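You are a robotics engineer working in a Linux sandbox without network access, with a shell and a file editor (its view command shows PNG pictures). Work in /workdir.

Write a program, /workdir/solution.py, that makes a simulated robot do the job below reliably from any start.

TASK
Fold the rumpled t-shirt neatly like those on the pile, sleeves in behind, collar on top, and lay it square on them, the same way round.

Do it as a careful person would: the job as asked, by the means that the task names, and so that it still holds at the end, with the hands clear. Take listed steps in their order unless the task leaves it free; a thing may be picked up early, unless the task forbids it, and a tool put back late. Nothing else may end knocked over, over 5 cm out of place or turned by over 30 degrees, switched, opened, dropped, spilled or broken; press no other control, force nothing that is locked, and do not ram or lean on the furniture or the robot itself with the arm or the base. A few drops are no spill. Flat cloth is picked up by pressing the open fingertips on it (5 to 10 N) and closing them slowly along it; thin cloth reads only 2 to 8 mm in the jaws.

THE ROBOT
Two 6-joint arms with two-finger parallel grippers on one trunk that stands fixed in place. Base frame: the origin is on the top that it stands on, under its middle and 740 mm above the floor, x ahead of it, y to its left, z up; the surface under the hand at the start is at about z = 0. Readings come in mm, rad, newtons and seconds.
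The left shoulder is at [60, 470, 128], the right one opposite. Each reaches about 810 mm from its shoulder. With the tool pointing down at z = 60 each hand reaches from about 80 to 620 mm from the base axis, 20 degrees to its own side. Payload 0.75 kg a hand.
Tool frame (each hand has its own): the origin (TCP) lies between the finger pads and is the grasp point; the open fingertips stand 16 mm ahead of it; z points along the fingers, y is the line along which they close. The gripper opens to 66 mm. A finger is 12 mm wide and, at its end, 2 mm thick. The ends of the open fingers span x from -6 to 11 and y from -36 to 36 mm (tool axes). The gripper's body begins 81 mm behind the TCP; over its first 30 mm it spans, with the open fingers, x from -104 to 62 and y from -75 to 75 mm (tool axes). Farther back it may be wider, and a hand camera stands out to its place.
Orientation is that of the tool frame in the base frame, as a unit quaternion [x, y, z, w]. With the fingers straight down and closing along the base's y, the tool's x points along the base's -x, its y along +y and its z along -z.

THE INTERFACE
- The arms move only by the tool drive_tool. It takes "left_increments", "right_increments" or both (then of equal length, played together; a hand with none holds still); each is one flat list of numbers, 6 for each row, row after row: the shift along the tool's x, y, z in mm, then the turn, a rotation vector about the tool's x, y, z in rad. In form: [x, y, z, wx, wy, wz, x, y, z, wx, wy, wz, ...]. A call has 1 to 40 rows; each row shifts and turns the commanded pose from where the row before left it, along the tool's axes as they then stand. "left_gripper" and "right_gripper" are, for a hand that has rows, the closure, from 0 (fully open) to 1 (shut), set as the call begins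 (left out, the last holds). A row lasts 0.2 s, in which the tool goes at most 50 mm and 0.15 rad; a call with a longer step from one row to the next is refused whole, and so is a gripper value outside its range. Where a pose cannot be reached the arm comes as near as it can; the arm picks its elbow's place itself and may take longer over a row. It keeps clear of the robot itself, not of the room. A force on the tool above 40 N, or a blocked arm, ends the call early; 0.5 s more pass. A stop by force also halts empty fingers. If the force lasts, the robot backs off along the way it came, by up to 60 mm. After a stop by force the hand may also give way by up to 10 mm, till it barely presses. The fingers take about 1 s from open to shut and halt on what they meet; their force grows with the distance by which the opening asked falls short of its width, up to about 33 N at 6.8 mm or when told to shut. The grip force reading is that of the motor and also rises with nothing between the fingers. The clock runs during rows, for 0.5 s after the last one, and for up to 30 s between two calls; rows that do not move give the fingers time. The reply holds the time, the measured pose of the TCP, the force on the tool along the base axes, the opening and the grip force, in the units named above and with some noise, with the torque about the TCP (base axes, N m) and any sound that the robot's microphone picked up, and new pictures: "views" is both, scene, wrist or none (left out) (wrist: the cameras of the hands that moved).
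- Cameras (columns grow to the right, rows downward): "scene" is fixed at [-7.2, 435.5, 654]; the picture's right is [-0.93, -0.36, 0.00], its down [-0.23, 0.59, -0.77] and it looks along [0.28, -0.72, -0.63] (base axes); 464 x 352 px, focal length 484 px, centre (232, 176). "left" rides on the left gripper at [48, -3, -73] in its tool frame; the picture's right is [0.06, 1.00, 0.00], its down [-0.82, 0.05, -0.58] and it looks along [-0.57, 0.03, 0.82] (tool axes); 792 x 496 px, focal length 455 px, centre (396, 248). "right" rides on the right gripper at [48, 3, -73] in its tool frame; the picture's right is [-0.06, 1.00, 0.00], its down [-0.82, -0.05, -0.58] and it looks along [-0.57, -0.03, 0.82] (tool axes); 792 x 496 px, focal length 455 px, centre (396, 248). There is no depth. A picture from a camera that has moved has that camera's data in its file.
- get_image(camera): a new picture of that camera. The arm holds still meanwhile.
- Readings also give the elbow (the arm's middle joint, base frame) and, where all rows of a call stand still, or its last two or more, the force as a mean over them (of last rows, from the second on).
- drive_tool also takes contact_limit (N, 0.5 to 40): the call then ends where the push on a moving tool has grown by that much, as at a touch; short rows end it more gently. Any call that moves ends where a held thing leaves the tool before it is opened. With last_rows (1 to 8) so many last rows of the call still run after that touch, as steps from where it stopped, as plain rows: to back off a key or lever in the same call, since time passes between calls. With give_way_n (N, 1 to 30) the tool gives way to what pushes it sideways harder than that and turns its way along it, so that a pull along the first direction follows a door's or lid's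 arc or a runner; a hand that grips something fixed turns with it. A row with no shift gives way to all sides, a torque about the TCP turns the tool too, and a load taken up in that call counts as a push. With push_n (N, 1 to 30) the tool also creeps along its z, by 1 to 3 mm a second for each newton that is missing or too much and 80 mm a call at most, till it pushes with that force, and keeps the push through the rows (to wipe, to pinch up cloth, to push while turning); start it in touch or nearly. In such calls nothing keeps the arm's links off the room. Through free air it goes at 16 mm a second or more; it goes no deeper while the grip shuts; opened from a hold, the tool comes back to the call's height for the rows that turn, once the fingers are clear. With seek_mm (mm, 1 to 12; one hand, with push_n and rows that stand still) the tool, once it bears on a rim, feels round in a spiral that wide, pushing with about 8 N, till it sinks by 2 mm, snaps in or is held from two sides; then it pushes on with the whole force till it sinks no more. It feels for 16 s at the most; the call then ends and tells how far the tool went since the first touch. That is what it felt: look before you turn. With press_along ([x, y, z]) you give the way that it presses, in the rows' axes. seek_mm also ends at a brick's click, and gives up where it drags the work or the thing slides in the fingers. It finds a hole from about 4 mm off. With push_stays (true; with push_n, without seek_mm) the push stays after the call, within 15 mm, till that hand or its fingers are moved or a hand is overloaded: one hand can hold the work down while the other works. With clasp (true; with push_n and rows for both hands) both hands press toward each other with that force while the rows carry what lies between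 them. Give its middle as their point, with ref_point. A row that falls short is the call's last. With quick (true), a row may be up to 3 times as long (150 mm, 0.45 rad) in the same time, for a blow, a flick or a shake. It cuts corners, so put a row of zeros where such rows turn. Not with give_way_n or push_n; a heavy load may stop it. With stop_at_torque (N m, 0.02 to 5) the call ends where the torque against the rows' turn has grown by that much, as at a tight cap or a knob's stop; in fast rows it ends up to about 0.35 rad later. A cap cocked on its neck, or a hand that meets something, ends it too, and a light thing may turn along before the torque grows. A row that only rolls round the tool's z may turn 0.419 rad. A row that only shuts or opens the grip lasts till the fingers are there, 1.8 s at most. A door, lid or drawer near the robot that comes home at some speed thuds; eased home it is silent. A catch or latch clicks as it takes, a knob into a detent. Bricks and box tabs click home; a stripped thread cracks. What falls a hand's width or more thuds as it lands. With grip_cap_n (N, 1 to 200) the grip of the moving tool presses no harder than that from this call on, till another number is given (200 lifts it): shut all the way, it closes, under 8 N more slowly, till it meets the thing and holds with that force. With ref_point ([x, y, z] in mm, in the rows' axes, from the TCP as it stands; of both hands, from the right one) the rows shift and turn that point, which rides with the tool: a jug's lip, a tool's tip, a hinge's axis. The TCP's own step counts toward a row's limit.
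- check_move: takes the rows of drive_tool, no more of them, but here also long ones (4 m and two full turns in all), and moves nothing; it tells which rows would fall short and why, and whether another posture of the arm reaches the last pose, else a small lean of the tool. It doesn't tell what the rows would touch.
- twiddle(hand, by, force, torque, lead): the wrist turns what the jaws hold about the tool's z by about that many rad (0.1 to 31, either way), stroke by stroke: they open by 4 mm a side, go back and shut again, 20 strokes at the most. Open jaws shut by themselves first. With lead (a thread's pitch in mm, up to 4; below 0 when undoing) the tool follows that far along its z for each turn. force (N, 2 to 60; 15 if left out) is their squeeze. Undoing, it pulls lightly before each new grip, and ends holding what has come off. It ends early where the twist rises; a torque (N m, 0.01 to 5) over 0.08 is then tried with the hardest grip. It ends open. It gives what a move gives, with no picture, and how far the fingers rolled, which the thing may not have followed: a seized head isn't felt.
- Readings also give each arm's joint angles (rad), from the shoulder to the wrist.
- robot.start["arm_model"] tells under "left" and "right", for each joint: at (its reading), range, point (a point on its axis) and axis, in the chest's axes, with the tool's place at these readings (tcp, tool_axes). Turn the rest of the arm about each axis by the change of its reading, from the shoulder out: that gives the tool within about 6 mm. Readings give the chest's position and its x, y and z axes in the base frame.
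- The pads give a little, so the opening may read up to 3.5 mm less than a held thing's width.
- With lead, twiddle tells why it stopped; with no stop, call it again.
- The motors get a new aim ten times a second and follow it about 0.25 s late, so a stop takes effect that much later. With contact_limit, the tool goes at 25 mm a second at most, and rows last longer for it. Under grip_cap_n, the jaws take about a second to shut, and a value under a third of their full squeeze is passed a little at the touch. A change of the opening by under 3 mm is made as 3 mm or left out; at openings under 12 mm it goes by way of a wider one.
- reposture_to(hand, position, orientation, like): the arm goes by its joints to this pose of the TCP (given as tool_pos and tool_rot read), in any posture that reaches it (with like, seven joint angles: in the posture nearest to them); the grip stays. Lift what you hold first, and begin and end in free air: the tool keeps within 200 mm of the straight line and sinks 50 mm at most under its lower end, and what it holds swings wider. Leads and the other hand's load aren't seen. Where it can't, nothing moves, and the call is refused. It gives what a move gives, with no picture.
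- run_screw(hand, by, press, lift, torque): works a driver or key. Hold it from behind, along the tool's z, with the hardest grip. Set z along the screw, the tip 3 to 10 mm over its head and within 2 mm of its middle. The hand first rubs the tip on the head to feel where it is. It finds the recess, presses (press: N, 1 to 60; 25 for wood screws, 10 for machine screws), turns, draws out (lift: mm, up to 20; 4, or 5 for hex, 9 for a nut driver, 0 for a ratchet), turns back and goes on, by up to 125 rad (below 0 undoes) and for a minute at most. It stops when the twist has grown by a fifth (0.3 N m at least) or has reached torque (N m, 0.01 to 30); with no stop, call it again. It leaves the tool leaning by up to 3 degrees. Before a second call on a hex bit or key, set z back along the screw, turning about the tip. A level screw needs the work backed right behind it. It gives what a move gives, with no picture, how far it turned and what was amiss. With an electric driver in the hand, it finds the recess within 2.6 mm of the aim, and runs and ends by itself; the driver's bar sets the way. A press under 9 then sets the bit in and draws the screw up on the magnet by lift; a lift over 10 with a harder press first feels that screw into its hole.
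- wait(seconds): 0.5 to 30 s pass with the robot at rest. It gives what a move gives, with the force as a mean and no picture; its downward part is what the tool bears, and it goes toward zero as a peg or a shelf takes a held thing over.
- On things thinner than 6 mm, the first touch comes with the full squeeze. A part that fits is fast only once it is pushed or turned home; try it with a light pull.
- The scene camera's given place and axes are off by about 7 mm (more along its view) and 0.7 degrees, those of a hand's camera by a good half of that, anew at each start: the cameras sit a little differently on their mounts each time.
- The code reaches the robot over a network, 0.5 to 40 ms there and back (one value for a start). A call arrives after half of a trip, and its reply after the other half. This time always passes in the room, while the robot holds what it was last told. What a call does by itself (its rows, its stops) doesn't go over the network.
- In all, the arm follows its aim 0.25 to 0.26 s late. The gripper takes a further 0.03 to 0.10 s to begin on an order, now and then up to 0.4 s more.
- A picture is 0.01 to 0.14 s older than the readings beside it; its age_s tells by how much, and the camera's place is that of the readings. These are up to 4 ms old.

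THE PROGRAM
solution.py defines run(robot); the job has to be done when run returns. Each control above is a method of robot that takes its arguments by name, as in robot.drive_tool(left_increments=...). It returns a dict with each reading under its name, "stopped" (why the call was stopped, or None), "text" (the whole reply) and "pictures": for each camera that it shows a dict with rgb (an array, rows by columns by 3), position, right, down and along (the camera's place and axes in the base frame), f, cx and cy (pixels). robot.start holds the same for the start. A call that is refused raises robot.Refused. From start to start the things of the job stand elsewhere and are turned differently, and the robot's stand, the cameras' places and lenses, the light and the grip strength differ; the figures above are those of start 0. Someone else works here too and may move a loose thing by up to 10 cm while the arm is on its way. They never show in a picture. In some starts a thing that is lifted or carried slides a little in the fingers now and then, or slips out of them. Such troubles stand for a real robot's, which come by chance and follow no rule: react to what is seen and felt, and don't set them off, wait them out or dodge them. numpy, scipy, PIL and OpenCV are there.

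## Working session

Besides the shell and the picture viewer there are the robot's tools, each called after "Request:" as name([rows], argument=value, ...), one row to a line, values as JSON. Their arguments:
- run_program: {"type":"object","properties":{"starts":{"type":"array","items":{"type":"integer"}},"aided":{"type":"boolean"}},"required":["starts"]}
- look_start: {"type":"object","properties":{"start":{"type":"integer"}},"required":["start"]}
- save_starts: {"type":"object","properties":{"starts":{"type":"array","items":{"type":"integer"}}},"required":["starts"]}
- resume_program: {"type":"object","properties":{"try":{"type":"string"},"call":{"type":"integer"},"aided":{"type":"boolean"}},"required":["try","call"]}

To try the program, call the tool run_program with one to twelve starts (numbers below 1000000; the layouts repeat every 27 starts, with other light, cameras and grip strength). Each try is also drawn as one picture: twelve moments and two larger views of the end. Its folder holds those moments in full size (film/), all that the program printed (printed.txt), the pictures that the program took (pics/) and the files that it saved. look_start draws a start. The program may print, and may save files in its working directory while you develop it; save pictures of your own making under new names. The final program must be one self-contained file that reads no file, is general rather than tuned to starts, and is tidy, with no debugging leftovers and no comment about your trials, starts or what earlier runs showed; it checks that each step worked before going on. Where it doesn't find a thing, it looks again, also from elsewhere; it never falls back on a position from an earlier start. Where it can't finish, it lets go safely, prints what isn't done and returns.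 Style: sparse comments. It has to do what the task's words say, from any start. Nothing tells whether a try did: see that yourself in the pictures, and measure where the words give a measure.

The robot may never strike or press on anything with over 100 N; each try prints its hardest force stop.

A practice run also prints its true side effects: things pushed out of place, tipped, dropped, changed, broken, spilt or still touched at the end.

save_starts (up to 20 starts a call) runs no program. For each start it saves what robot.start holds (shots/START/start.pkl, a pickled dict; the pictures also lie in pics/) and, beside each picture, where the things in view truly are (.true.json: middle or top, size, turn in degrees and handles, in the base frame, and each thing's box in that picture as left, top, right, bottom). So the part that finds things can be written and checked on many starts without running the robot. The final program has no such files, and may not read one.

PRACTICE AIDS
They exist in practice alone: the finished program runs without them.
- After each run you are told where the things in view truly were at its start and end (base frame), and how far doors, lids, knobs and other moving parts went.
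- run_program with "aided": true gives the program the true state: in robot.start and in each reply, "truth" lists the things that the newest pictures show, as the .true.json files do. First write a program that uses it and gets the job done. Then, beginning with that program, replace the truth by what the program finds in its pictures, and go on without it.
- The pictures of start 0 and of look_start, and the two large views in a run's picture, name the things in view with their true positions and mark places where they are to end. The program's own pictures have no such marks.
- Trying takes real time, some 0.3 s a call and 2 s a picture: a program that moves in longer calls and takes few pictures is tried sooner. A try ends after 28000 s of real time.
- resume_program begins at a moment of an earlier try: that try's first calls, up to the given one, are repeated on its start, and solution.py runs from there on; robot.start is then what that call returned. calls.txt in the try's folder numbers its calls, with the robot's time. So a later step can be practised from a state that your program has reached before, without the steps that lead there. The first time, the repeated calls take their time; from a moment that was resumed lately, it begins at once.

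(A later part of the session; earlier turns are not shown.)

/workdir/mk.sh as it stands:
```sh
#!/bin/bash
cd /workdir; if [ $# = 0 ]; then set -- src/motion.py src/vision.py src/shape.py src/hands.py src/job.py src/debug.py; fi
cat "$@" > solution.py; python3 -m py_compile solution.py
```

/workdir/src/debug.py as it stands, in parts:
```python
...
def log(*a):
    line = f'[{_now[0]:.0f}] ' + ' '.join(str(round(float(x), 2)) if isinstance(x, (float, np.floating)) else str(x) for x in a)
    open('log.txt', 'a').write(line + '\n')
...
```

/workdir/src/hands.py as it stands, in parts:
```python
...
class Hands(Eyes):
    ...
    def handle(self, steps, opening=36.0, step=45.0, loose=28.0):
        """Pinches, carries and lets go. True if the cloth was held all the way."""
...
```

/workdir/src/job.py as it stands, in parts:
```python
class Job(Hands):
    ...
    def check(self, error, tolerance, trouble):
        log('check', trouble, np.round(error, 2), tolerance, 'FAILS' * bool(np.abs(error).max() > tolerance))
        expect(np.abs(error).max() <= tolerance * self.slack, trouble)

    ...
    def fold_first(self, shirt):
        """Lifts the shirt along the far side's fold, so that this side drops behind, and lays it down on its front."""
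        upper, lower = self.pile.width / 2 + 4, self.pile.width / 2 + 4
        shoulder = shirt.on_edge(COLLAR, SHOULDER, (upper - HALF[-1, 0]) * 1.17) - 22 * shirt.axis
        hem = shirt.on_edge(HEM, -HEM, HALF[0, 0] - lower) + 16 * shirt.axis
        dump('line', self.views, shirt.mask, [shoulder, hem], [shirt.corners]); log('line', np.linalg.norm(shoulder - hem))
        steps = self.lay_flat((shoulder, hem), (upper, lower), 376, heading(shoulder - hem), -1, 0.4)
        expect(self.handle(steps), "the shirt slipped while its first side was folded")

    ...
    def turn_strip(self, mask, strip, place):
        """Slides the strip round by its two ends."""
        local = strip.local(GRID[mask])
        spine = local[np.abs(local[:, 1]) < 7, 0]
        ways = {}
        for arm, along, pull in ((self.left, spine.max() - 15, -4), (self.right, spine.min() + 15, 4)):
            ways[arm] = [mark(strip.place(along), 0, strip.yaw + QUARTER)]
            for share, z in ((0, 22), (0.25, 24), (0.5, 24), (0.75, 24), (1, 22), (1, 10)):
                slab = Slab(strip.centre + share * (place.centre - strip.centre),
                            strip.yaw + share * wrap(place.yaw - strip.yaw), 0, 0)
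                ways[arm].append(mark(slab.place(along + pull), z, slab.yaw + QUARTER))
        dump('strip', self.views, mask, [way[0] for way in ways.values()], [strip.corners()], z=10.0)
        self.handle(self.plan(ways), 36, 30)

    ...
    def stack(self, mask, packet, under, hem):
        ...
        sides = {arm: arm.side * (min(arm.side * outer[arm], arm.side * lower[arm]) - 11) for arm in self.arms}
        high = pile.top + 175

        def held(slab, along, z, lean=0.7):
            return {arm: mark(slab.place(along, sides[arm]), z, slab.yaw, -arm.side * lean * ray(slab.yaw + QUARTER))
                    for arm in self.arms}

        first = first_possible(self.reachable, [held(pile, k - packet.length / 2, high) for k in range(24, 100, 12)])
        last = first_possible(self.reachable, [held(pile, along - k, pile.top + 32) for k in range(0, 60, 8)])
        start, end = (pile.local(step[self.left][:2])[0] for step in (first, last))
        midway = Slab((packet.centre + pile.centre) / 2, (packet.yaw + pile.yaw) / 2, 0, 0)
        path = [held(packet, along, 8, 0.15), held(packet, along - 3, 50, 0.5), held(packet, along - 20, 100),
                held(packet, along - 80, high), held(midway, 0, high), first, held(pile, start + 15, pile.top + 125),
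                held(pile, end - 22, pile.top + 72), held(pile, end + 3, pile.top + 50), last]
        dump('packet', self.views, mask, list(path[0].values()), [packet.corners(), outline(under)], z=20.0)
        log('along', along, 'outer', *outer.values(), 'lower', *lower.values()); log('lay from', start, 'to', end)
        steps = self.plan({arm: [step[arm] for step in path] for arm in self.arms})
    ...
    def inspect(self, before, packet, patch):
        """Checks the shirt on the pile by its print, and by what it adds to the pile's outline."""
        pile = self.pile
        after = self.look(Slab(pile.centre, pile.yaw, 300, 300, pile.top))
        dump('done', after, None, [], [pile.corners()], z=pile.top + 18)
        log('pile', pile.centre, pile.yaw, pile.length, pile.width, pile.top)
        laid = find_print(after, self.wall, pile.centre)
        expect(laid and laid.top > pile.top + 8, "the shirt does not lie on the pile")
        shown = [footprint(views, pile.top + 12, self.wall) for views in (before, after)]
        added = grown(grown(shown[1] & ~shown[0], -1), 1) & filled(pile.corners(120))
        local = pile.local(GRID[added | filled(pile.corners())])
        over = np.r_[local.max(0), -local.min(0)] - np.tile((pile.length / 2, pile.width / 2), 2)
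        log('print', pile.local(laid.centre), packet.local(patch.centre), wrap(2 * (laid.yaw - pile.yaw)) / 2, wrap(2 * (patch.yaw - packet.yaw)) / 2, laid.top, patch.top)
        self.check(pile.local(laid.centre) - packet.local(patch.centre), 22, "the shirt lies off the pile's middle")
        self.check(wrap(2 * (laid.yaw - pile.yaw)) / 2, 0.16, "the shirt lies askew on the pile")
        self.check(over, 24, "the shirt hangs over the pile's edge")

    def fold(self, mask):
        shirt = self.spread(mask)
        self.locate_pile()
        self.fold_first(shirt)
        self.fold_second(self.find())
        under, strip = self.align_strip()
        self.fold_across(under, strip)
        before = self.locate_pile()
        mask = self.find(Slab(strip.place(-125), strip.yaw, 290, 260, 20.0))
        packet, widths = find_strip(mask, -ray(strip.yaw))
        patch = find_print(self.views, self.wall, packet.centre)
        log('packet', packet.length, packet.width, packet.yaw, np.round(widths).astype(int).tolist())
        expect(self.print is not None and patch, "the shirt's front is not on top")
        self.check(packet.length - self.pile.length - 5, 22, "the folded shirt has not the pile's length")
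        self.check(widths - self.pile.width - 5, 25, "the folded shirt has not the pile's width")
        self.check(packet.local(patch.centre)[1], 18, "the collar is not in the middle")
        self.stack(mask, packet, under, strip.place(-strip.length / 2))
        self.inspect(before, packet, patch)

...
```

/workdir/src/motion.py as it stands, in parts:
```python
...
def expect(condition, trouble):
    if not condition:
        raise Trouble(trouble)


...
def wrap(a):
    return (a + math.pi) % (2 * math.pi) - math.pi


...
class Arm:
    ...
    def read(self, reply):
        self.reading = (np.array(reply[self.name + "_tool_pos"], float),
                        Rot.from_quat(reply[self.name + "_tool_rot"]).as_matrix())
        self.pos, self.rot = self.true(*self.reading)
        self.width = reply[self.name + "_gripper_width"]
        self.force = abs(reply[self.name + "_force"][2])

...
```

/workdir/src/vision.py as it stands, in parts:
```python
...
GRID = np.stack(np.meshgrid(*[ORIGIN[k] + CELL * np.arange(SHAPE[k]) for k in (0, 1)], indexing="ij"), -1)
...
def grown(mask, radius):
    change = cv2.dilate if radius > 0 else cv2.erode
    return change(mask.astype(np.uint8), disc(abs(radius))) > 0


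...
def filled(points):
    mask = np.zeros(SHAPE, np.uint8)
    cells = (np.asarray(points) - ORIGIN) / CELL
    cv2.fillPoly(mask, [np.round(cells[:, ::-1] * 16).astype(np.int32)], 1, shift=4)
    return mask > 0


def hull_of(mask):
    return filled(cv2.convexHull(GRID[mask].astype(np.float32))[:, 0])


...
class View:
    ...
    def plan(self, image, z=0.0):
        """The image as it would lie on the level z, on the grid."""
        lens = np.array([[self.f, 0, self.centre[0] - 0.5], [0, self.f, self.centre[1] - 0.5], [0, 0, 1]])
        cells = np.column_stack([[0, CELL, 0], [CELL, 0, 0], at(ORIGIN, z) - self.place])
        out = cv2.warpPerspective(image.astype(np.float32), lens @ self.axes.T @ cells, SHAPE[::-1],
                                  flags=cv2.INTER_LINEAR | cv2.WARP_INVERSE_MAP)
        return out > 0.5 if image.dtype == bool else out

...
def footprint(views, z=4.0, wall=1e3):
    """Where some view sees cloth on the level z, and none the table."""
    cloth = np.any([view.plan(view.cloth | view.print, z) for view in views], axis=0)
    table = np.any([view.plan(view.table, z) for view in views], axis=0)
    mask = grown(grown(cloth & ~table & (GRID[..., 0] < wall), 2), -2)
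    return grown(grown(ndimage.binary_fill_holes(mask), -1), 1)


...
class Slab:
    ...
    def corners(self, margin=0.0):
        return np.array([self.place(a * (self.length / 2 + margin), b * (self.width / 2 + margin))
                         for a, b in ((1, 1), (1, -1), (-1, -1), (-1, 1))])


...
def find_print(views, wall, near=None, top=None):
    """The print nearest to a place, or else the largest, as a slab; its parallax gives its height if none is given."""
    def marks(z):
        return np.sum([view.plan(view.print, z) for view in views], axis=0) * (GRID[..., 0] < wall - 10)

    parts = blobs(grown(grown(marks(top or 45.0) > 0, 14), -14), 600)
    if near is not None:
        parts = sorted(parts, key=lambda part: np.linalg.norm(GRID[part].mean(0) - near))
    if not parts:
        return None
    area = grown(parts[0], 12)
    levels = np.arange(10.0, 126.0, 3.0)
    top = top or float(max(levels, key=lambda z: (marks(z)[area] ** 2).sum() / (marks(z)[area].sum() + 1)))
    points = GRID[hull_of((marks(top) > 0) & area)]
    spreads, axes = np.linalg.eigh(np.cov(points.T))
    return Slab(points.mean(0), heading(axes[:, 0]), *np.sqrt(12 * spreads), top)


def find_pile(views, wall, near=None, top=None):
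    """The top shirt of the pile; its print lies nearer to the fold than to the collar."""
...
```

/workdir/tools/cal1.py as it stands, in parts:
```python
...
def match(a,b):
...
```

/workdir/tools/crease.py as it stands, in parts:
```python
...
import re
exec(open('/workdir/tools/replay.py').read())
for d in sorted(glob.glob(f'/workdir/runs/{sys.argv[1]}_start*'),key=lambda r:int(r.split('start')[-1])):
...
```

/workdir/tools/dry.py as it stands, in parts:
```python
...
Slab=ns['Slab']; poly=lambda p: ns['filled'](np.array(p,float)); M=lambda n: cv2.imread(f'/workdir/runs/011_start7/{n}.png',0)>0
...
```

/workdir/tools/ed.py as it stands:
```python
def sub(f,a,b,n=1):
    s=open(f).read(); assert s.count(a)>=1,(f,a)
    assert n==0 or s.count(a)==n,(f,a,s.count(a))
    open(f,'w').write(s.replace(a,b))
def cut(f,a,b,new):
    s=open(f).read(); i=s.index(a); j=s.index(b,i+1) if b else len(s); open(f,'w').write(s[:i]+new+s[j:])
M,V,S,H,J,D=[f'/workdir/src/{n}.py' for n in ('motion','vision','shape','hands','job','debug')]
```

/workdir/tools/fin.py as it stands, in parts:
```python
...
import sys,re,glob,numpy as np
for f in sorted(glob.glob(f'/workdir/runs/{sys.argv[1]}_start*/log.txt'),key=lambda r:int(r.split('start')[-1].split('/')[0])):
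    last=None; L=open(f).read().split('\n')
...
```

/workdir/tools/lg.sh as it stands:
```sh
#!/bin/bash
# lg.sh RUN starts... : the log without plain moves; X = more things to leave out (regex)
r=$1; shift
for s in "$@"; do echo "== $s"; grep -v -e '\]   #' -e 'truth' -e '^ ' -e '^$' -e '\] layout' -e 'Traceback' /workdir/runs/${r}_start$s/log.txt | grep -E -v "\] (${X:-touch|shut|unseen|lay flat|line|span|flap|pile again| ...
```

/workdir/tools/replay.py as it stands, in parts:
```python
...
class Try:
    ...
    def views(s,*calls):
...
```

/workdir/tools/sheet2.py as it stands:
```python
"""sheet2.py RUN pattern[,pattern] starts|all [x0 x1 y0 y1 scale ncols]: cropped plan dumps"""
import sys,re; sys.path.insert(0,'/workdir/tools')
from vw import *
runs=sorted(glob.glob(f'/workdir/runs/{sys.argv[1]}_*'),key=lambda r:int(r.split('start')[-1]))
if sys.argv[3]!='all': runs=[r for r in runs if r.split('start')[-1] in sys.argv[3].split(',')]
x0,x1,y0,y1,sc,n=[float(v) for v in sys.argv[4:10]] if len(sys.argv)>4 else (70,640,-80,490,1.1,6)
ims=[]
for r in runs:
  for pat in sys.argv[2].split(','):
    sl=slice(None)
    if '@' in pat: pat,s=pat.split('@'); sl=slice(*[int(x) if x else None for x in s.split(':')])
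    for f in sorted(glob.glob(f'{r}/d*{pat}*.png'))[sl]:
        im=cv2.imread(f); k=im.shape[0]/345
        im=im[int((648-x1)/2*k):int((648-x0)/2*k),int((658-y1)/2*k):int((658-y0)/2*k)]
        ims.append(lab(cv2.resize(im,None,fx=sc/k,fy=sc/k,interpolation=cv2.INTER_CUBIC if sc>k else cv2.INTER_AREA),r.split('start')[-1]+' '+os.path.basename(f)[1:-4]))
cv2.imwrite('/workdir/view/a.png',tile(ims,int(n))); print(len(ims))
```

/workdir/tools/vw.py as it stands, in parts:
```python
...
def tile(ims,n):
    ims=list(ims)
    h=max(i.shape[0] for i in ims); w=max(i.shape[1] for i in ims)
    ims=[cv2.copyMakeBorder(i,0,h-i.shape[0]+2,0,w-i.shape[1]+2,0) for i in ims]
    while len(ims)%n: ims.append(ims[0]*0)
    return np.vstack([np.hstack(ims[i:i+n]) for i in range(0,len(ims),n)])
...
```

View /workdir/view/a.png

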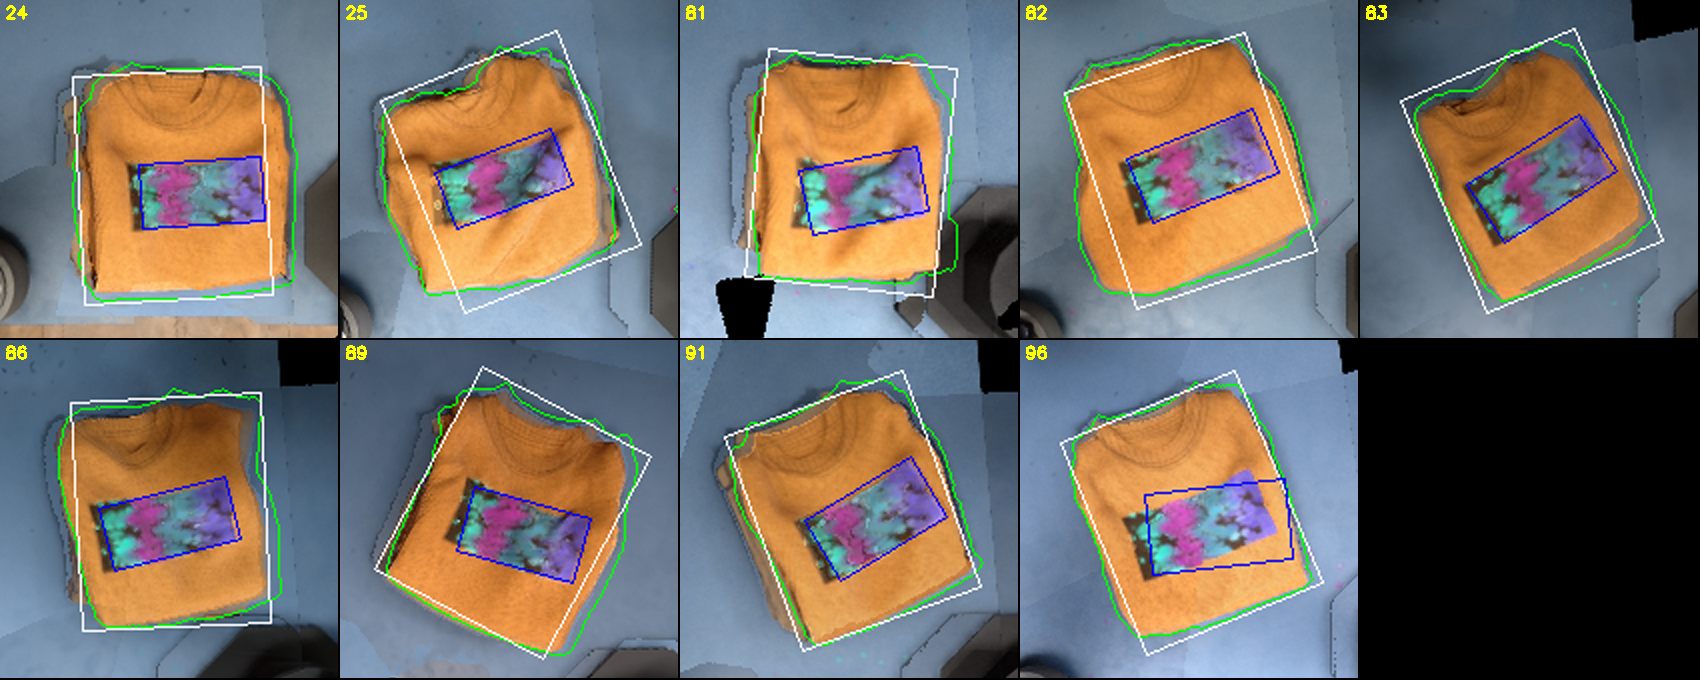

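```bash
cd /workdir && python3 - <<'E'
exec(open('/workdir/tools/ed.py').read())
sub(V,'''    points = GRID[hull_of((marks(top) > 0) & area)]
''','''    solid = grown(grown(grown(marks(top) > 0, 3), -7), 4) & area
    points = GRID[hull_of(solid if solid.any() else parts[0])]
''')
sub(J,'''        shown = [footprint(views, pile.top + 12, self.wall) for views in (before, after)]
        added = grown(grown(shown[1] & ~shown[0], -1), 1) & filled(pile.corners(120))
''','''        bare = np.any([view.plan(view.table, pile.top + 15) for view in before], axis=0)
        added = grown(grown(footprint(after, pile.top + 15, self.wall) & bare, -2), 2) & filled(pile.corners(120))
''')
sub(J,'''self.check(wrap(2 * (laid.yaw - pile.yaw)) / 2, 0.16,''','''self.check(wrap(2 * (laid.yaw - pile.yaw - patch.yaw + packet.yaw)) / 2, 0.2,''')
sub(J,"self.check(over, 24,","self.check(over, 28,")
sub(J,'''self.check(packet.local(patch.centre)[1], 18,''','''self.check(packet.local(patch.centre)[1] + 6, 20,''')
sub(J,'''held(pile, along - k, pile.top + 32) for k in range(0, 60, 8)''','''held(pile, along - k, pile.top + 32) for k in range(5, 65, 8)''')
sub(J,'''expect(self.handle(steps), "the shirt slipped while its first''','''expect(self.handle(steps, 46), "the shirt slipped while its first''')
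sub(J,'spine.max() - 15, -4)','spine.max() - 26, -4)')
sub(J,'self.handle(self.plan(ways), 36, 30)','self.handle(self.plan(ways), 38, 30)')
E
cat > /tmp/t.py <<'E'
exec(open('/workdir/tools/replay.py').read())
import re
for s in (24,25,81,82,83,86,89,91,96):
    T=Try(f'028_start{s}'); n=0; got={}
    scenes=sorted(int(os.path.basename(f)[:3]) for f in glob.glob(T.dir+'/pics/*_scene.png'))[1:]
    for l in open(T.dir+'/log.txt'):
        m=re.match(r'\[\d+\] packet (\S+) (\S+) (\S+)',l)
        if m: got['packet']=(max(c for c in T.calls if c<scenes[0]),float(m[3]))
        k=re.match(r'\[(\d+)\] pile \[(.*?)\] (\S+) (\S+) (\S+) (\S+)',l)
        if k: got['pile']=(min(c for c in T.calls if c>scenes[0]),float(k[3]),np.array(k[2].split(),float)); break
    a=find_print(T.views(got['packet'][0]),T.job.wall,(450,50)); vs=T.views(got['pile'][0]); b=find_print(vs,T.job.wall,got['pile'][2])
    before=T.views(T.calls[T.calls.index(got['packet'][0])-1])
    da,db=wrap(2*(a.yaw-got['packet'][1]))/2,wrap(2*(b.yaw-got['pile'][1]))/2
    pile=Slab(got['pile'][2],got['pile'][1],float(k[4]),float(k[5]),float(k[6]))
    bare = np.any([view.plan(view.table, pile.top + 15) for view in before], axis=0)
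    added = grown(grown(footprint(vs, pile.top + 15, T.job.wall) & bare, -2), 2) & filled(pile.corners(120))
    local = pile.local(GRID[added | filled(pile.corners())])
    over = np.r_[local.max(0), -local.min(0)] - np.tile((pile.length / 2, pile.width / 2), 2)
    p=find_pile(before,T.job.wall,pile.centre,pile.top)
    print(s,'table %.2f %dx%d z%d'%(da,a.length,a.width,a.top),'pile %.2f %dx%d z%d'%(db,b.length,b.width,b.top),'diff %.2f'%(db-da),over.round(),p and (p.centre-pile.centre).round(1),p and round(p.yaw-pile.yaw,3))
E
python3 /tmp/t.py; sed -n 15,40p tools/dry.py
```

```text
24 table 0.04 64x118 z28 pile 0.01 64x117 z79 diff -0.02 [11.  9.  1. 34.] [-0.4  0.4] -0.001
25 table 0.12 64x117 z34 pile 0.01 56x119 z73 diff -0.10 [10. 38.  4.  9.] [-0.2  0.2] 0.001
81 table 0.15 66x112 z28 pile 0.32 61x113 z73 diff 0.16 [13. 12.  3. 13.] [-0.2 -0.4] 0.002
82 table 0.07 65x121 z31 pile 0.09 61x128 z67 diff 0.02 [18. 36. -0. 17.] [-0.1  2.1] -0.041
83 table 0.17 66x116 z34 pile 0.18 65x129 z79 diff 0.01 [ 8.  2.  2. 15.] [-0.3 -0.1] 0.003
86 table 0.12 63x125 z34 pile 0.17 61x125 z76 diff 0.05 [13. 21.  1. 16.] [-0.4 -0. ] 0.002
89 table 0.18 63x112 z34 pile 0.20 65x117 z73 diff 0.02 [13. 21. 11. 28.] [-0.1 -0.1] 0.001
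91 table 0.10 63x109 z31 pile 0.19 66x120 z76 diff 0.09 [15. 13.  5. 14.] [-0.2  0.5] -0.007
96 table 0.03 65x119 z31 pile -0.02 66x121 z73 diff -0.06 [11. 16.  1. 12.] [-0. -0.] 0.008
    p=max([x for x in t if 'folded' in x['name']],key=lambda x:x['centre'][2]); yaw=np.radians([v for k,v in p.items() if 'turn' in k or 'yaw' in k][0]+90)
    rough=[(x+(10 if y>300 else 0)*(1 if V%2 else -1),y-(30 if y>300 else 0)) for x,y in flat]; one=[(wall-290+x,y) for x,y in ns['PATTERNS'][1]]
    laid=poly([(460,535),(420,330),(330,60),(290,100),(300,300)]); x0=wall-300
    masks=[M('m00_heap'),laid,M('m02_diag'),poly(rough),poly(one),poly([(x0+max(x,-88),y) for x,y in ns['PATTERNS'][0]]),poly([(x0+np.clip(x,-90,90),y) for x,y in ns['PATTERNS'][0]]),'strip','packet']
    def shirt(s,z=4):
        m=masks.pop(0); s.print=1 if len(masks) in (4,5) else None
        if isinstance(m,str):
            q=s.strip_place(); q.width=176; m=poly(q.corners() if m=='strip' else Slab(q.place(-140),q.yaw,228,195).corners())
        s.mask=m; s.unseen=m&False; s.print=1 if len(masks) in (0,4,5) else None; return m
    def survey(s):
        s.wall=s.left.wall=s.right.wall=wall; s.note_pile(Slab(p['centre'][:2],yaw,219,181,37))
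        for arm in s.arms:
            arm.view=ns['View'](f.start['pictures'][arm.name],arm); arm.fingers=np.unpackbits(st['arms'][arm.name][1]).reshape(496,792)>0
            arm.blind=ns['grown'](np.pad(arm.fingers[1:-1,1:-1],1,constant_values=True),12)
    J.survey=survey; J.shirt=shirt; J.pile_moved=lambda s:False; J.ATTEMPTS=1; J.inspect=lambda *a:None; J.locate_pile=lambda s:s.look(Slab(s.pile.centre,s.pile.yaw,300,300,40)); ns['find_print']=lambda v,w,c:Slab(c,0,70,140,40)
    ns['_chosen'].clear(); f=Fake(ns,V); t0=time.time(); ns['run'](f)
    print(V,np.round(p['centre'][:2]),round(yaw,2),'bad',f.bad,'t',round(f.t),'gap',round(f.mingap),'cpu',round(time.time()-t0,1),[(round(a[1]),round(a[3])) for a in last if a[0]=='lay from'],[a[-1] for a in last if a[0]=='lay flat'])
```

```bash
cd /workdir && sed -i 's/s.wall=s.left.wall=s.right.wall=wall;/s.wall=s.left.wall=s.right.wall=wall; s.left_end,s.right_end=(548 if V%3==0 else 650),-530;/' tools/dry.py && ./mk.sh && timeout 550 python3 tools/dry.py 2>&1 | cut -c1-170
```

```text
0 [ 175. -274.] -0.12 bad 0 t 188 gap 10 cpu 5.9 [(-92, 46)] [255, 272, 272]
1 [ 188. -196.] 0.26 bad 0 t 188 gap 27 cpu 5.7 [(-92, 46)] [235, 272, 272]
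2 [ 249. -203.] 0.4 bad 0 t 189 gap 10 cpu 5.8 [(-91, 47)] [272, 272, 272]
BAD 177 right [ 141. -301.  158.] [ 0.91 -1.07  2.67  0.26  0.91  1.18] [-0.25 -0.    0.04  0.18 -0.02 -0.32] 1 0.09
3 [ 217. -230.] -0.37 bad 1 t 188 gap 10 cpu 5.7 [(-92, 46)] [255, 272, 272]
BAD 0 right [288. -38. 274.] [ 1.08  0.63  0.46 -0.    2.06  1.08] [0. 0. 0. 0. 0. 0.] 0 0.11
4 [ 215. -231.] 0.37 bad 1 t 184 gap 27 cpu 6.1 [(-92, 46)] [235, 272, 272]
5 [ 281. -337.] 0.03 bad 0 t 193 gap 10 cpu 5.7 [(-91, 47)] [272, 272, 272]
6 [ 234. -166.] 0.51 bad 0 t 192 gap 10 cpu 5.7 [(-92, 46)] [255, 272, 272]
7 [ 122. -178.] 0.12 bad 0 t 186 gap 27 cpu 5.8 [(-92, 46)] [235, 272, 272]
8 [ 308. -294.] -0.51 bad 0 t 188 gap 10 cpu 5.9 [(-91, 47)] [272, 272, 272]
9 [ 144. -256.] -0.05 bad 0 t 189 gap 10 cpu 6.0 [(-92, 46)] [255, 272, 272]
10 [ 270. -272.] 0.33 bad 0 t 187 gap 27 cpu 5.9 [(-92, 46)] [235, 272, 272]
11 [ 295. -307.] 0.16 bad 0 t 193 gap 10 cpu 6.2 [(-91, 47)] [272, 272, 272]
12 [ 210. -279.] -0.19 bad 0 t 188 gap 10 cpu 5.8 [(-92, 46)] [255, 272, 272]
13 [ 227. -234.] -0.42 bad 0 t 188 gap 27 cpu 6.0 [(-92, 46)] [235, 272, 272]
14 [ 186. -212.] -0.44 bad 0 t 190 gap 10 cpu 5.9 [(-91, 47)] [272, 272, 272]
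15 [ 213. -181.] 0.37 bad 0 t 192 gap 10 cpu 6.2 [(-92, 46)] [255, 272, 272]
16 [ 177. -183.] 0.26 bad 0 t 188 gap 27 cpu 5.8 [(-92, 46)] [235, 272, 272]
17 [ 201. -214.] 0.26 bad 0 t 190 gap 10 cpu 6.1 [(-91, 47)] [272, 272, 272]
BAD 0 right [290.  -9. 228.] [1.11 0.7  0.5  0.   1.96 1.11] [0. 0. 0. 0. 0. 0.] 0 0.09
18 [ 246. -284.] -0.31 bad 1 t 189 gap 10 cpu 6.0 [(-92, 46)] [255, 272, 272]
19 [ 256. -220.] 0.02 bad 0 t 185 gap 27 cpu 5.9 [(-92, 46)] [235, 272, 272]
20 [ 254. -276.] 0.38 bad 0 t 190 gap 10 cpu 5.7 [(-91, 47)] [272, 272, 272]
21 [ 236. -271.] 0.28 bad 0 t 192 gap 10 cpu 5.7 [(-92, 46)] [255, 272, 272]
22 [ 234. -202.] -0.12 bad 0 t 185 gap 27 cpu 5.6 [(-92, 46)] [235, 272, 272]
```

Request:
run_program(starts=[100,101,102,103,104,105,106,107,108,109,110,111], aided=true)

```text
start 100: the program ran to its end; ended at 293 s after 134 calls; force stops 0; side effects: none; picture: runs/034_start100/film.png
truly, at the start (base frame, mm): orange t-shirt middle [171.0, 176.0, 26.0], its own corners (two of the hem, then the upper outer ends) [[188.0, 167.0, 1.0], [162.0, 229.0, 1.0], [145.0, 267.0, 5.0], [227.0, 94.0, 1.0]], the middle of its top edge [186.0, 290.0, 1.0], 24% lying open; folded orange t-shirt middle [256.0, -220.0, 31.0], turned -89.0 degrees; folded orange t-shirt middle [267.0, -228.0, 10.0], turned -92.0 degrees
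truly, at the end (base frame, mm): orange t-shirt middle [243.0, -215.0, 58.0], its own corners (two of the hem, then the upper outer ends) [[319.0, -182.0, 49.0], [311.0, -230.0, 55.0], [238.0, -255.0, 51.0], [255.0, -158.0, 57.0]], the middle of its top edge [358.0, -211.0, 43.0], 29% lying open; folded orange t-shirt middle [256.0, -219.0, 31.0], turned -89.0 degrees

start 101: the program ran to its end; ended at 248 s after 111 calls; force stops 0; side effects: none; picture: runs/034_start101/film.png
truly, at the start (base frame, mm): orange t-shirt middle [256.0, -68.0, 26.0], its own corners (two of the hem, then the upper outer ends) [[275.0, -67.0, 1.0], [220.0, -28.0, 1.0], [186.0, -4.0, 5.0], [347.0, -108.0, 1.0]], the middle of its top edge [209.0, 37.0, 1.0], 24% lying open; folded orange t-shirt middle [254.0, -276.0, 31.0], turned -68.0 degrees; folded orange t-shirt middle [267.0, -279.0, 10.0], turned -71.0 degrees
truly, at the end (base frame, mm): orange t-shirt middle [243.0, -266.0, 57.0], its own corners (two of the hem, then the upper outer ends) [[309.0, -215.0, 54.0], [307.0, -249.0, 53.0], [293.0, -300.0, 57.0], [186.0, -213.0, 50.0]], the middle of its top edge [336.0, -221.0, 43.0], 29% lying open; folded orange t-shirt middle [253.0, -266.0, 31.0], turned -67.0 degrees; folded orange t-shirt middle [266.0, -271.0, 10.0], turned -69.0 degrees

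start 102: the program ran to its end; ended at 420 s after 182 calls; force stops 0; side effects: none; picture: runs/034_start102/film.png
truly, at the start (base frame, mm): orange t-shirt middle [192.0, 121.0, 26.0], its own corners (two of the hem, then the upper outer ends) [[209.0, 113.0, 1.0], [182.0, 174.0, 1.0], [164.0, 212.0, 5.0], [250.0, 40.0, 1.0]], the middle of its top edge [205.0, 236.0, 1.0], 24% lying open; folded orange t-shirt middle [236.0, -271.0, 31.0], turned -74.0 degrees; folded orange t-shirt middle [249.0, -270.0, 10.0], turned -76.0 degrees
truly, at the end (base frame, mm): orange t-shirt middle [320.0, 103.0, 8.0], its own corners (two of the hem, then the upper outer ends) [[545.0, 96.0, 18.0], [504.0, -25.0, 13.0], [236.0, 181.0, 9.0], [218.0, 82.0, 19.0]], the middle of its top edge [145.0, 151.0, 2.0], 54% lying open
ended TimeUp

start 103: the program ran to its end; ended at 260 s after 117 calls; force stops 0; side effects: none; picture: runs/034_start103/film.png
truly, at the start (base frame, mm): orange t-shirt middle [118.0, 150.0, 26.0], its own corners (two of the hem, then the upper outer ends) [[137.0, 146.0, 1.0], [95.0, 198.0, 1.0], [69.0, 231.0, 5.0], [194.0, 86.0, 1.0]], the middle of its top edge [102.0, 264.0, 1.0], 24% lying open; folded orange t-shirt middle [234.0, -202.0, 31.0], turned -97.0 degrees; folded orange t-shirt middle [243.0, -217.0, 10.0], turned -100.0 degrees
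truly, at the end (base frame, mm): orange t-shirt middle [209.0, -180.0, 61.0], its own corners (two of the hem, then the upper outer ends) [[278.0, -161.0, 51.0], [205.0, -90.0, 44.0], [196.0, -226.0, 48.0], [237.0, -142.0, 55.0]], the middle of its top edge [334.0, -213.0, 43.0], 30% lying open

start 104: the program ran to its end; ended at 268 s after 117 calls; force stops 0; side effects: none; picture: runs/034_start104/film.png
truly, at the start (base frame, mm): orange t-shirt middle [264.0, 38.0, 26.0], its own corners (two of the hem, then the upper outer ends) [[283.0, 35.0, 1.0], [238.0, 84.0, 1.0], [209.0, 115.0, 5.0], [344.0, -21.0, 1.0]], the middle of its top edge [240.0, 150.0, 1.0], 24% lying open; folded orange t-shirt middle [124.0, -230.0, 31.0], turned -100.0 degrees; folded orange t-shirt middle [132.0, -244.0, 10.0], turned -103.0 degrees
truly, at the end (base frame, mm): orange t-shirt middle [115.0, -235.0, 58.0], its own corners (two of the hem, then the upper outer ends) [[194.0, -206.0, 52.0], [175.0, -275.0, 51.0], [105.0, -289.0, 50.0], [109.0, -195.0, 55.0]], the middle of its top edge [230.0, -249.0, 43.0], 30% lying open

start 105: the program ran to its end; ended at 252 s after 111 calls; force stops 0; side effects: none; picture: runs/034_start105/film.png
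truly, at the start (base frame, mm): orange t-shirt middle [246.0, 64.0, 26.0], its own corners (two of the hem, then the upper outer ends) [[262.0, 52.0, 1.0], [245.0, 117.0, 1.0], [234.0, 158.0, 5.0], [289.0, -26.0, 1.0]], the middle of its top edge [279.0, 174.0, 1.0], 24% lying open
truly, at the end (base frame, mm): orange t-shirt middle [99.0, -222.0, 57.0], its own corners (two of the hem, then the upper outer ends) [[177.0, -187.0, 51.0], [178.0, -233.0, 55.0], [75.0, -242.0, 50.0], [112.0, -154.0, 52.0]], the middle of its top edge [212.0, -213.0, 43.0], 28% lying open

start 106: the program ran to its end; ended at 253 s after 123 calls; force stops 0; side effects: none; picture: runs/034_start106/film.png
truly, at the start (base frame, mm): orange t-shirt middle [170.0, 86.0, 26.0], its own corners (two of the hem, then the upper outer ends) [[187.0, 78.0, 1.0], [155.0, 137.0, 1.0], [135.0, 174.0, 5.0], [233.0, 9.0, 1.0]], the middle of its top edge [174.0, 201.0, 1.0], 24% lying open; folded orange t-shirt middle [175.0, -212.0, 31.0], turned -70.0 degrees; folded orange t-shirt middle [188.0, -214.0, 10.0], turned -72.0 degrees
truly, at the end (base frame, mm): orange t-shirt middle [161.0, -226.0, 63.0], its own corners (two of the hem, then the upper outer ends) [[168.0, -279.0, 46.0], [225.0, -199.0, 53.0], [202.0, -255.0, 68.0], [118.0, -189.0, 47.0]], the middle of its top edge [240.0, -194.0, 43.0], 25% lying open

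start 107: the program ran to its end; ended at 308 s after 139 calls; force stops 0; side effects: none; picture: runs/034_start107/film.png
truly, at the start (base frame, mm): orange t-shirt middle [264.0, -38.0, 26.0], its own corners (two of the hem, then the upper outer ends) [[278.0, -50.0, 1.0], [267.0, 16.0, 1.0], [260.0, 57.0, 5.0], [298.0, -130.0, 1.0]], the middle of its top edge [306.0, 70.0, 1.0], 24% lying open; folded orange t-shirt middle [228.0, -272.0, 31.0], turned -108.0 degrees; folded orange t-shirt middle [234.0, -281.0, 10.0], turned -110.0 degrees
truly, at the end (base frame, mm): orange t-shirt middle [213.0, -275.0, 59.0], its own corners (two of the hem, then the upper outer ends) [[300.0, -262.0, 56.0], [275.0, -308.0, 48.0], [203.0, -309.0, 51.0], [201.0, -211.0, 56.0]], the middle of its top edge [329.0, -291.0, 43.0], 27% lying open; folded orange t-shirt middle [228.0, -270.0, 31.0], turned -107.0 degrees; folded orange t-shirt middle [235.0, -280.0, 10.0], turned -109.0 degrees

start 108: the program ran to its end; ended at 421 s after 180 calls; force stops 0; side effects: class tee is still touched; picture: runs/034_start108/film.png
truly, at the start (base frame, mm): orange t-shirt middle [238.0, -40.0, 26.0], its own corners (two of the hem, then the upper outer ends) [[253.0, -52.0, 1.0], [236.0, 13.0, 1.0], [225.0, 54.0, 5.0], [280.0, -130.0, 1.0]], the middle of its top edge [269.0, 70.0, 1.0], 24% lying open; folded orange t-shirt middle [175.0, -274.0, 31.0], turned -97.0 degrees; folded orange t-shirt middle [184.0, -289.0, 10.0], turned -100.0 degrees
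truly, at the end (base frame, mm): orange t-shirt middle [311.0, 187.0, 10.0], its own corners (two of the hem, then the upper outer ends) [[200.0, 35.0, 18.0], [389.0, 67.0, 2.0], [550.0, 205.0, 7.0], [109.0, 287.0, 8.0]], the middle of its top edge [337.0, 329.0, 7.0], 68% lying open; folded orange t-shirt middle [175.0, -274.0, 31.0], turned -97.0 degrees; folded orange t-shirt middle [184.0, -289.0, 10.0], turned -100.0 degrees
ended TimeUp

start 109: the program ran to its end; ended at 421 s after 174 calls; force stops 0; side effects: class tee is still touched; picture: runs/034_start109/film.png
truly, at the start (base frame, mm): orange t-shirt middle [255.0, 135.0, 26.0], its own corners (two of the hem, then the upper outer ends) [[274.0, 131.0, 1.0], [232.0, 183.0, 1.0], [205.0, 216.0, 5.0], [331.0, 72.0, 1.0]], the middle of its top edge [239.0, 249.0, 1.0], 24% lying open; folded orange t-shirt middle [188.0, -196.0, 31.0], turned -75.0 degrees; folded orange t-shirt middle [202.0, -195.0, 10.0], turned -78.0 degrees
truly, at the end (base frame, mm): orange t-shirt middle [329.0, 251.0, 6.0], its own corners (two of the hem, then the upper outer ends) [[206.0, 22.0, 6.0], [405.0, 120.0, 20.0], [558.0, 356.0, 5.0], [310.0, 343.0, 3.0]], the middle of its top edge [320.0, 447.0, 2.0], 74% lying open; folded orange t-shirt middle [188.0, -196.0, 31.0], turned -75.0 degrees; folded orange t-shirt middle [202.0, -195.0, 10.0], turned -78.0 degrees
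ended TimeUp

start 110: the program ran to its end; ended at 299 s after 135 calls; force stops 0; side effects: none; picture: runs/034_start110/film.png
truly, at the start (base frame, mm): orange t-shirt middle [234.0, 22.0, 26.0], its own corners (two of the hem, then the upper outer ends) [[249.0, 9.0, 1.0], [236.0, 75.0, 1.0], [228.0, 116.0, 5.0], [271.0, -69.0, 1.0]], the middle of its top edge [273.0, 130.0, 1.0], 24% lying open; folded orange t-shirt middle [249.0, -203.0, 31.0], turned -67.0 degrees; folded orange t-shirt middle [262.0, -207.0, 10.0], turned -69.0 degrees
truly, at the end (base frame, mm): orange t-shirt middle [231.0, -210.0, 58.0], its own corners (two of the hem, then the upper outer ends) [[288.0, -154.0, 47.0], [310.0, -190.0, 56.0], [254.0, -260.0, 51.0], [225.0, -142.0, 54.0]], the middle of its top edge [337.0, -185.0, 46.0], 27% lying open

start 111: the program ran to its end; ended at 243 s after 113 calls; force stops 0; side effects: none; picture: runs/034_start111/film.png
truly, at the start (base frame, mm): orange t-shirt middle [169.0, 112.0, 26.0], its own corners (two of the hem, then the upper outer ends) [[187.0, 109.0, 1.0], [141.0, 158.0, 1.0], [112.0, 188.0, 5.0], [250.0, 55.0, 1.0]], the middle of its top edge [143.0, 224.0, 1.0], 24% lying open; folded orange t-shirt middle [217.0, -230.0, 31.0], turned -111.0 degrees; folded orange t-shirt middle [223.0, -238.0, 10.0], turned -114.0 degrees
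truly, at the end (base frame, mm): orange t-shirt middle [204.0, -226.0, 58.0], its own corners (two of the hem, then the upper outer ends) [[278.0, -225.0, 49.0], [265.0, -269.0, 51.0], [190.0, -279.0, 50.0], [203.0, -164.0, 51.0]], the middle of its top edge [317.0, -261.0, 45.0], 29% lying open
```

```bash
cd /workdir; python3 tools/fin.py 034; X='touch|shut|unseen|lay flat|line|span|flap|pile again|VARY|survey|shirt |as held|at |along|lay from|pile |print|strip|packet' W=200 tools/lg.sh 034 100 101 102 103 104 105 106 107 108 109 110 111; python3 tools/sheet2.py 034 done all 20 420 -460 -60 2.0 5
```

```text
100 t 290 corners out (-7,3) (-18,-3) (-5,-14) (-15,0) neck off 0 top 91.0  | [5.16 0.15] 22   | 0.01 0.2   | [ 7.9 14.27 2.73 12.35] 28 
101 t 246 corners out (-6,6) (-1,-15) (-22,-14) (-10,-7) neck off 2 top 85.0  | [8.38 3.37] 22   | 0.07 0.2   | [14.36 26.94 1.11 4.37] 28 
103 t 258 corners out (-22,-2) (-10,-18) (-10,-17) (-6,2) neck off -7 top 99.0  | [1.99 1.59] 22   | 0.01 0.2   | [ 9.49 28.13 18.81 6.44] 28 FAILS
104 t 266 corners out (-12,2) (-7,-5) (-13,0) (-11,-8) neck off -3 top 91.0  | [ 9.35 -5.92] 22   | -0.02 0.2   | [10.5 16.28 1.55 27.31] 28 
105 t 250 corners out (-19,-4) (-19,-13) (-9,0) (2,-14) neck off 0 top 91.0  | [13.03 1.04] 22   | 0.03 0.2   | [10.36 14.09 1.01 12.2 ] 28 
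106 t 251 corners out (-58,-11) (-13,-14) (-19,-7) (-14,-1) neck off -4 top 94.0  | [7.32 2.5 ] 22   | -0.01 0.2   | [ 2.26 11.18 0.36 11.1 ] 28 
107 t 306 corners out (-11,-17) (-15,-8) (-13,5) (-8,-18) neck off 12 top 91.0  | [ 6.05 -6.52] 22   | 0.1 0.2   | [ 4.69 1.11 0.78 29.16] 28 FAILS
110 t 297 corners out (-4,-26) (-10,-7) (-11,1) (-9,-14) neck off -6 top 88.0  | [ 8.8 -6.46] 22   | -0.01 0.2   | [ 5.22 1.14 0.28 14.62] 28 
111 t 241 corners out (-5,0) (-6,-8) (-19,-4) (-7,-8) neck off 5 top 90.0  | [ 2.44 -0.39] 22   | 0.04 0.2   | [ 8.29 16.47 5.25 14.24] 28 
== 100
[181] missed ['left']
[194] !!#85 n12 L[276, 343, 35] w0.3 Fz-1.0 R[393, 1, 34] w3.5 Fz-3.7 stopped in row 4 (left hand): the held thing left the tool 
[194] lost 0.3 3.5
[217] missed ['left']
[290] DONE
== 101
[61] gap 11.97 0 1
[246] DONE
== 102
[101] no plan the left hand cannot get to [353. -4. 0.] and the right hand cannot get to [266. 282. 0.]
[218] no plan the left hand cannot get to [243. 251. 0.] and the right hand cannot get to [472. 425. 0.]
[317] no plan the left hand cannot get to [566. 373. 322.] and the right hand cannot get to [568. 15. 322.]
[317] no plan the left hand cannot get to [566. 373. 322.] and the right hand cannot get to [568. 15. 322.]
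[317] no plan the left hand cannot get to [566. 373. 322.] and the right hand cannot get to [568. 15. 322.]
[317] no plan the left hand cannot get to [566. 373. 322.] and the right hand cannot get to [568. 15. 322.]
[317] no plan the left hand cannot get to [566. 373. 322.] and the right hand cannot get to [568. 15. 322.]
[420] TROUBLE Trouble('the sides are not folded straight') 
<run_path>.TimeUp
== 103
[62] no plan the left hand cannot get to [ 85. 310. 466.] and the right hand cannot get to [124. 15. 466.]
[62] no plan the left hand cannot get to [ 85. 310. 466.] and the right hand cannot get to [124. 15. 466.]
[62] no plan the left hand cannot get to [ 85. 310. 466.] and the right hand cannot get to [124. 15. 466.]
[62] no plan the left hand cannot get to [ 85. 310. 466.] and the right hand cannot get to [124. 15. 466.]
[62] no plan the left hand cannot get to [ 85. 310. 466.] and the right hand cannot get to [124. 15. 466.]
[186] missed ['left']
[258] check the shirt hangs over the pile's edge [ 9.49 28.13 18.81 6.44] 28 FAILS
[258] DONE
== 104
[186] missed ['left']
[266] DONE
== 105
[93] no plan the left hand cannot get to [566. 373. 322.] and the right hand cannot get to [568. 15. 322.]
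[250] DONE
== 106
[176] missed ['left']
[182] missed ['left']
[251] DONE
== 107
[232] missed ['left']
[306] check the shirt hangs over the pile's edge [ 4.69 1.11 0.78 29.16] 28 FAILS
[306] DONE
== 108
[180] missed ['left']
[191] missed ['left']
[214] TROUBLE Trouble('the sides are not folded straight') 
[263] no plan the left hand cannot get to [254. 315. 0.] and the right hand cannot get to [480. 434. 0.]
<run_path>.TimeUp
== 109
[64] no plan the left hand cannot get to [446. -5. 60.] and the right hand cannot get to [243. 119. 60.]
[73] missed ['left']
[142] gap 8.96 1 1
[231] check the second sleeve does not lie flat -42.51 28 FAILS
[231] check the hem does not lie flat 41.81 22 FAILS
[231] TROUBLE Trouble('the hem does not lie flat') 
[232] no plan the left hand cannot get to [239. 55. 0.] and the right hand cannot get to [240. 410. 0.]
[232] no plan the left hand cannot get to [475. 52. 0.] and the right hand cannot get to [472. 336. 0.]
[264] no plan the left hand cannot get to [436. 107. 0.] and the right hand cannot get to [342. 333. 0.]
[264] no plan the left hand cannot get to [216. 4. 0.] and the right hand cannot get to [124. 311. 0.]
<run_path>.TimeUp
== 110
[185] missed ['left']
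[198] !!#85 n12 L[266, 354, 35] w0.7 Fz-1.7 R[384, 10, 34] w4.1 Fz-1.7 stopped in row 4 (left hand): the held thing left the tool 
[219] missed ['left']
[297] DONE
== 111
[241] DONE
9
```

View /workdir/view/a.png

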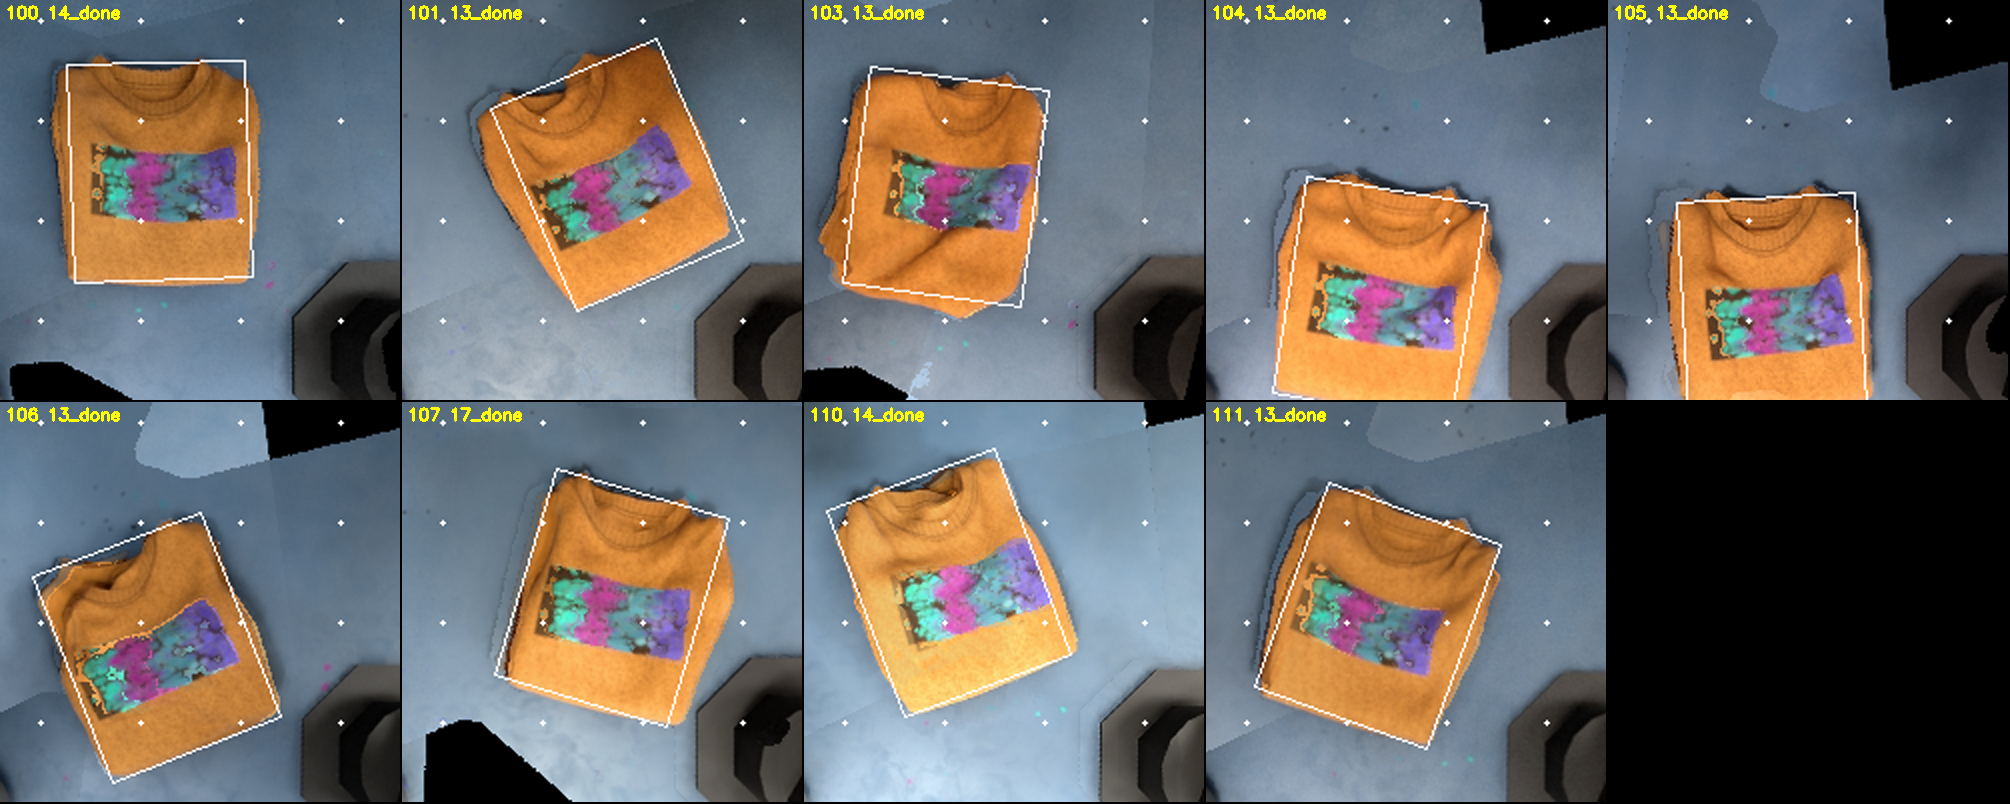

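```bash
cd /workdir && for s in 100 101 103 104 105 106 107 108 110 111; do echo -n "$s: "; awk '/\] strip/{p=1} p&&/(touch|shut)/{print} /VARY/{p=0}' runs/034_start$s/log.txt | sed -e 's/array//g' -e 's/  */ /g' -e 's/^\[[0-9]*\]//' -e 's/[()]//g' -e 's/\.\([],]\)/\1/g' | grep shut | tr '\n' ';' | cut -c1-330; echo; done; python3 tools/sheet2.py 034 'strip,turned' 100,101,106,108,110,104 70 640 -120 490 1.1 7
```

```text
100:  shut [ 2, -1, 5], 0.0 [-1, 2, 3], 3.5; shut [ 3, -11, 5], 1.3; shut [ 2, -2, 6], 0.2 [-4, 3, 3], 3.4; shut [ 7, -9, 2], 2.4;

101:  shut [ 2, -2, 3], 1.6 [-0, 3, -0], 3.2;

103:  shut [-0, -2, 3], 0.0 [-0, 2, -1], 2.4; shut [ 1, -8, 2], 2.3;

104:  shut [ 1, -2, 5], 0.0 [-2, 2, 2], 2.6; shut [ 2, -10, 5], 2.0;

105:  shut [ 1, -4, 2], 1.4 [-1, 0, 3], 2.8;

106:  shut [-1, -2, 5], 0.0 [-1, 2, 1], 3.6; shut [-1, -9, 6], 0.0; shut [ -1, -16, 6], 2.9;

107:  shut [ 0, -1, 2], 0.0 [-1, 2, 1], 3.4; shut [ 2, -11, 4], 1.8;

108:  shut [-0, -1, 3], 0.0 [-1, 3, 0], 3.1; shut [ 2, -11, 3], 0.0; shut [ 2, -20, 4], 3.4; shut [2, 2, 5], 5.3; shut [1, 2, 0], 5.0; shut [ 1, -2, 2], 5.6; shut [-3, 1, 0], 3.4; shut [-8, 1, 1], 3.1; shut [2, 1, 2], 3.4; shut [ 1, -1, 2], 5.3; shut [5, 2, 5], 3.1; shut [ 5, -0, 4], 6.2 [2, 1, 3], 3.1;

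110:  shut [ 1, -1, 3], 0.0 [-1, 5, 4], 4.2; shut [ 2, -9, 2], 1.9; shut [ 2, -2, 3], 0.0 [-3, 5, 6], 5.0; shut [ 7, -9, 3], 3.7;

111:  shut [ 2, -3, 2], 2.2 [-2, 2, -1], 3.8;

13
```

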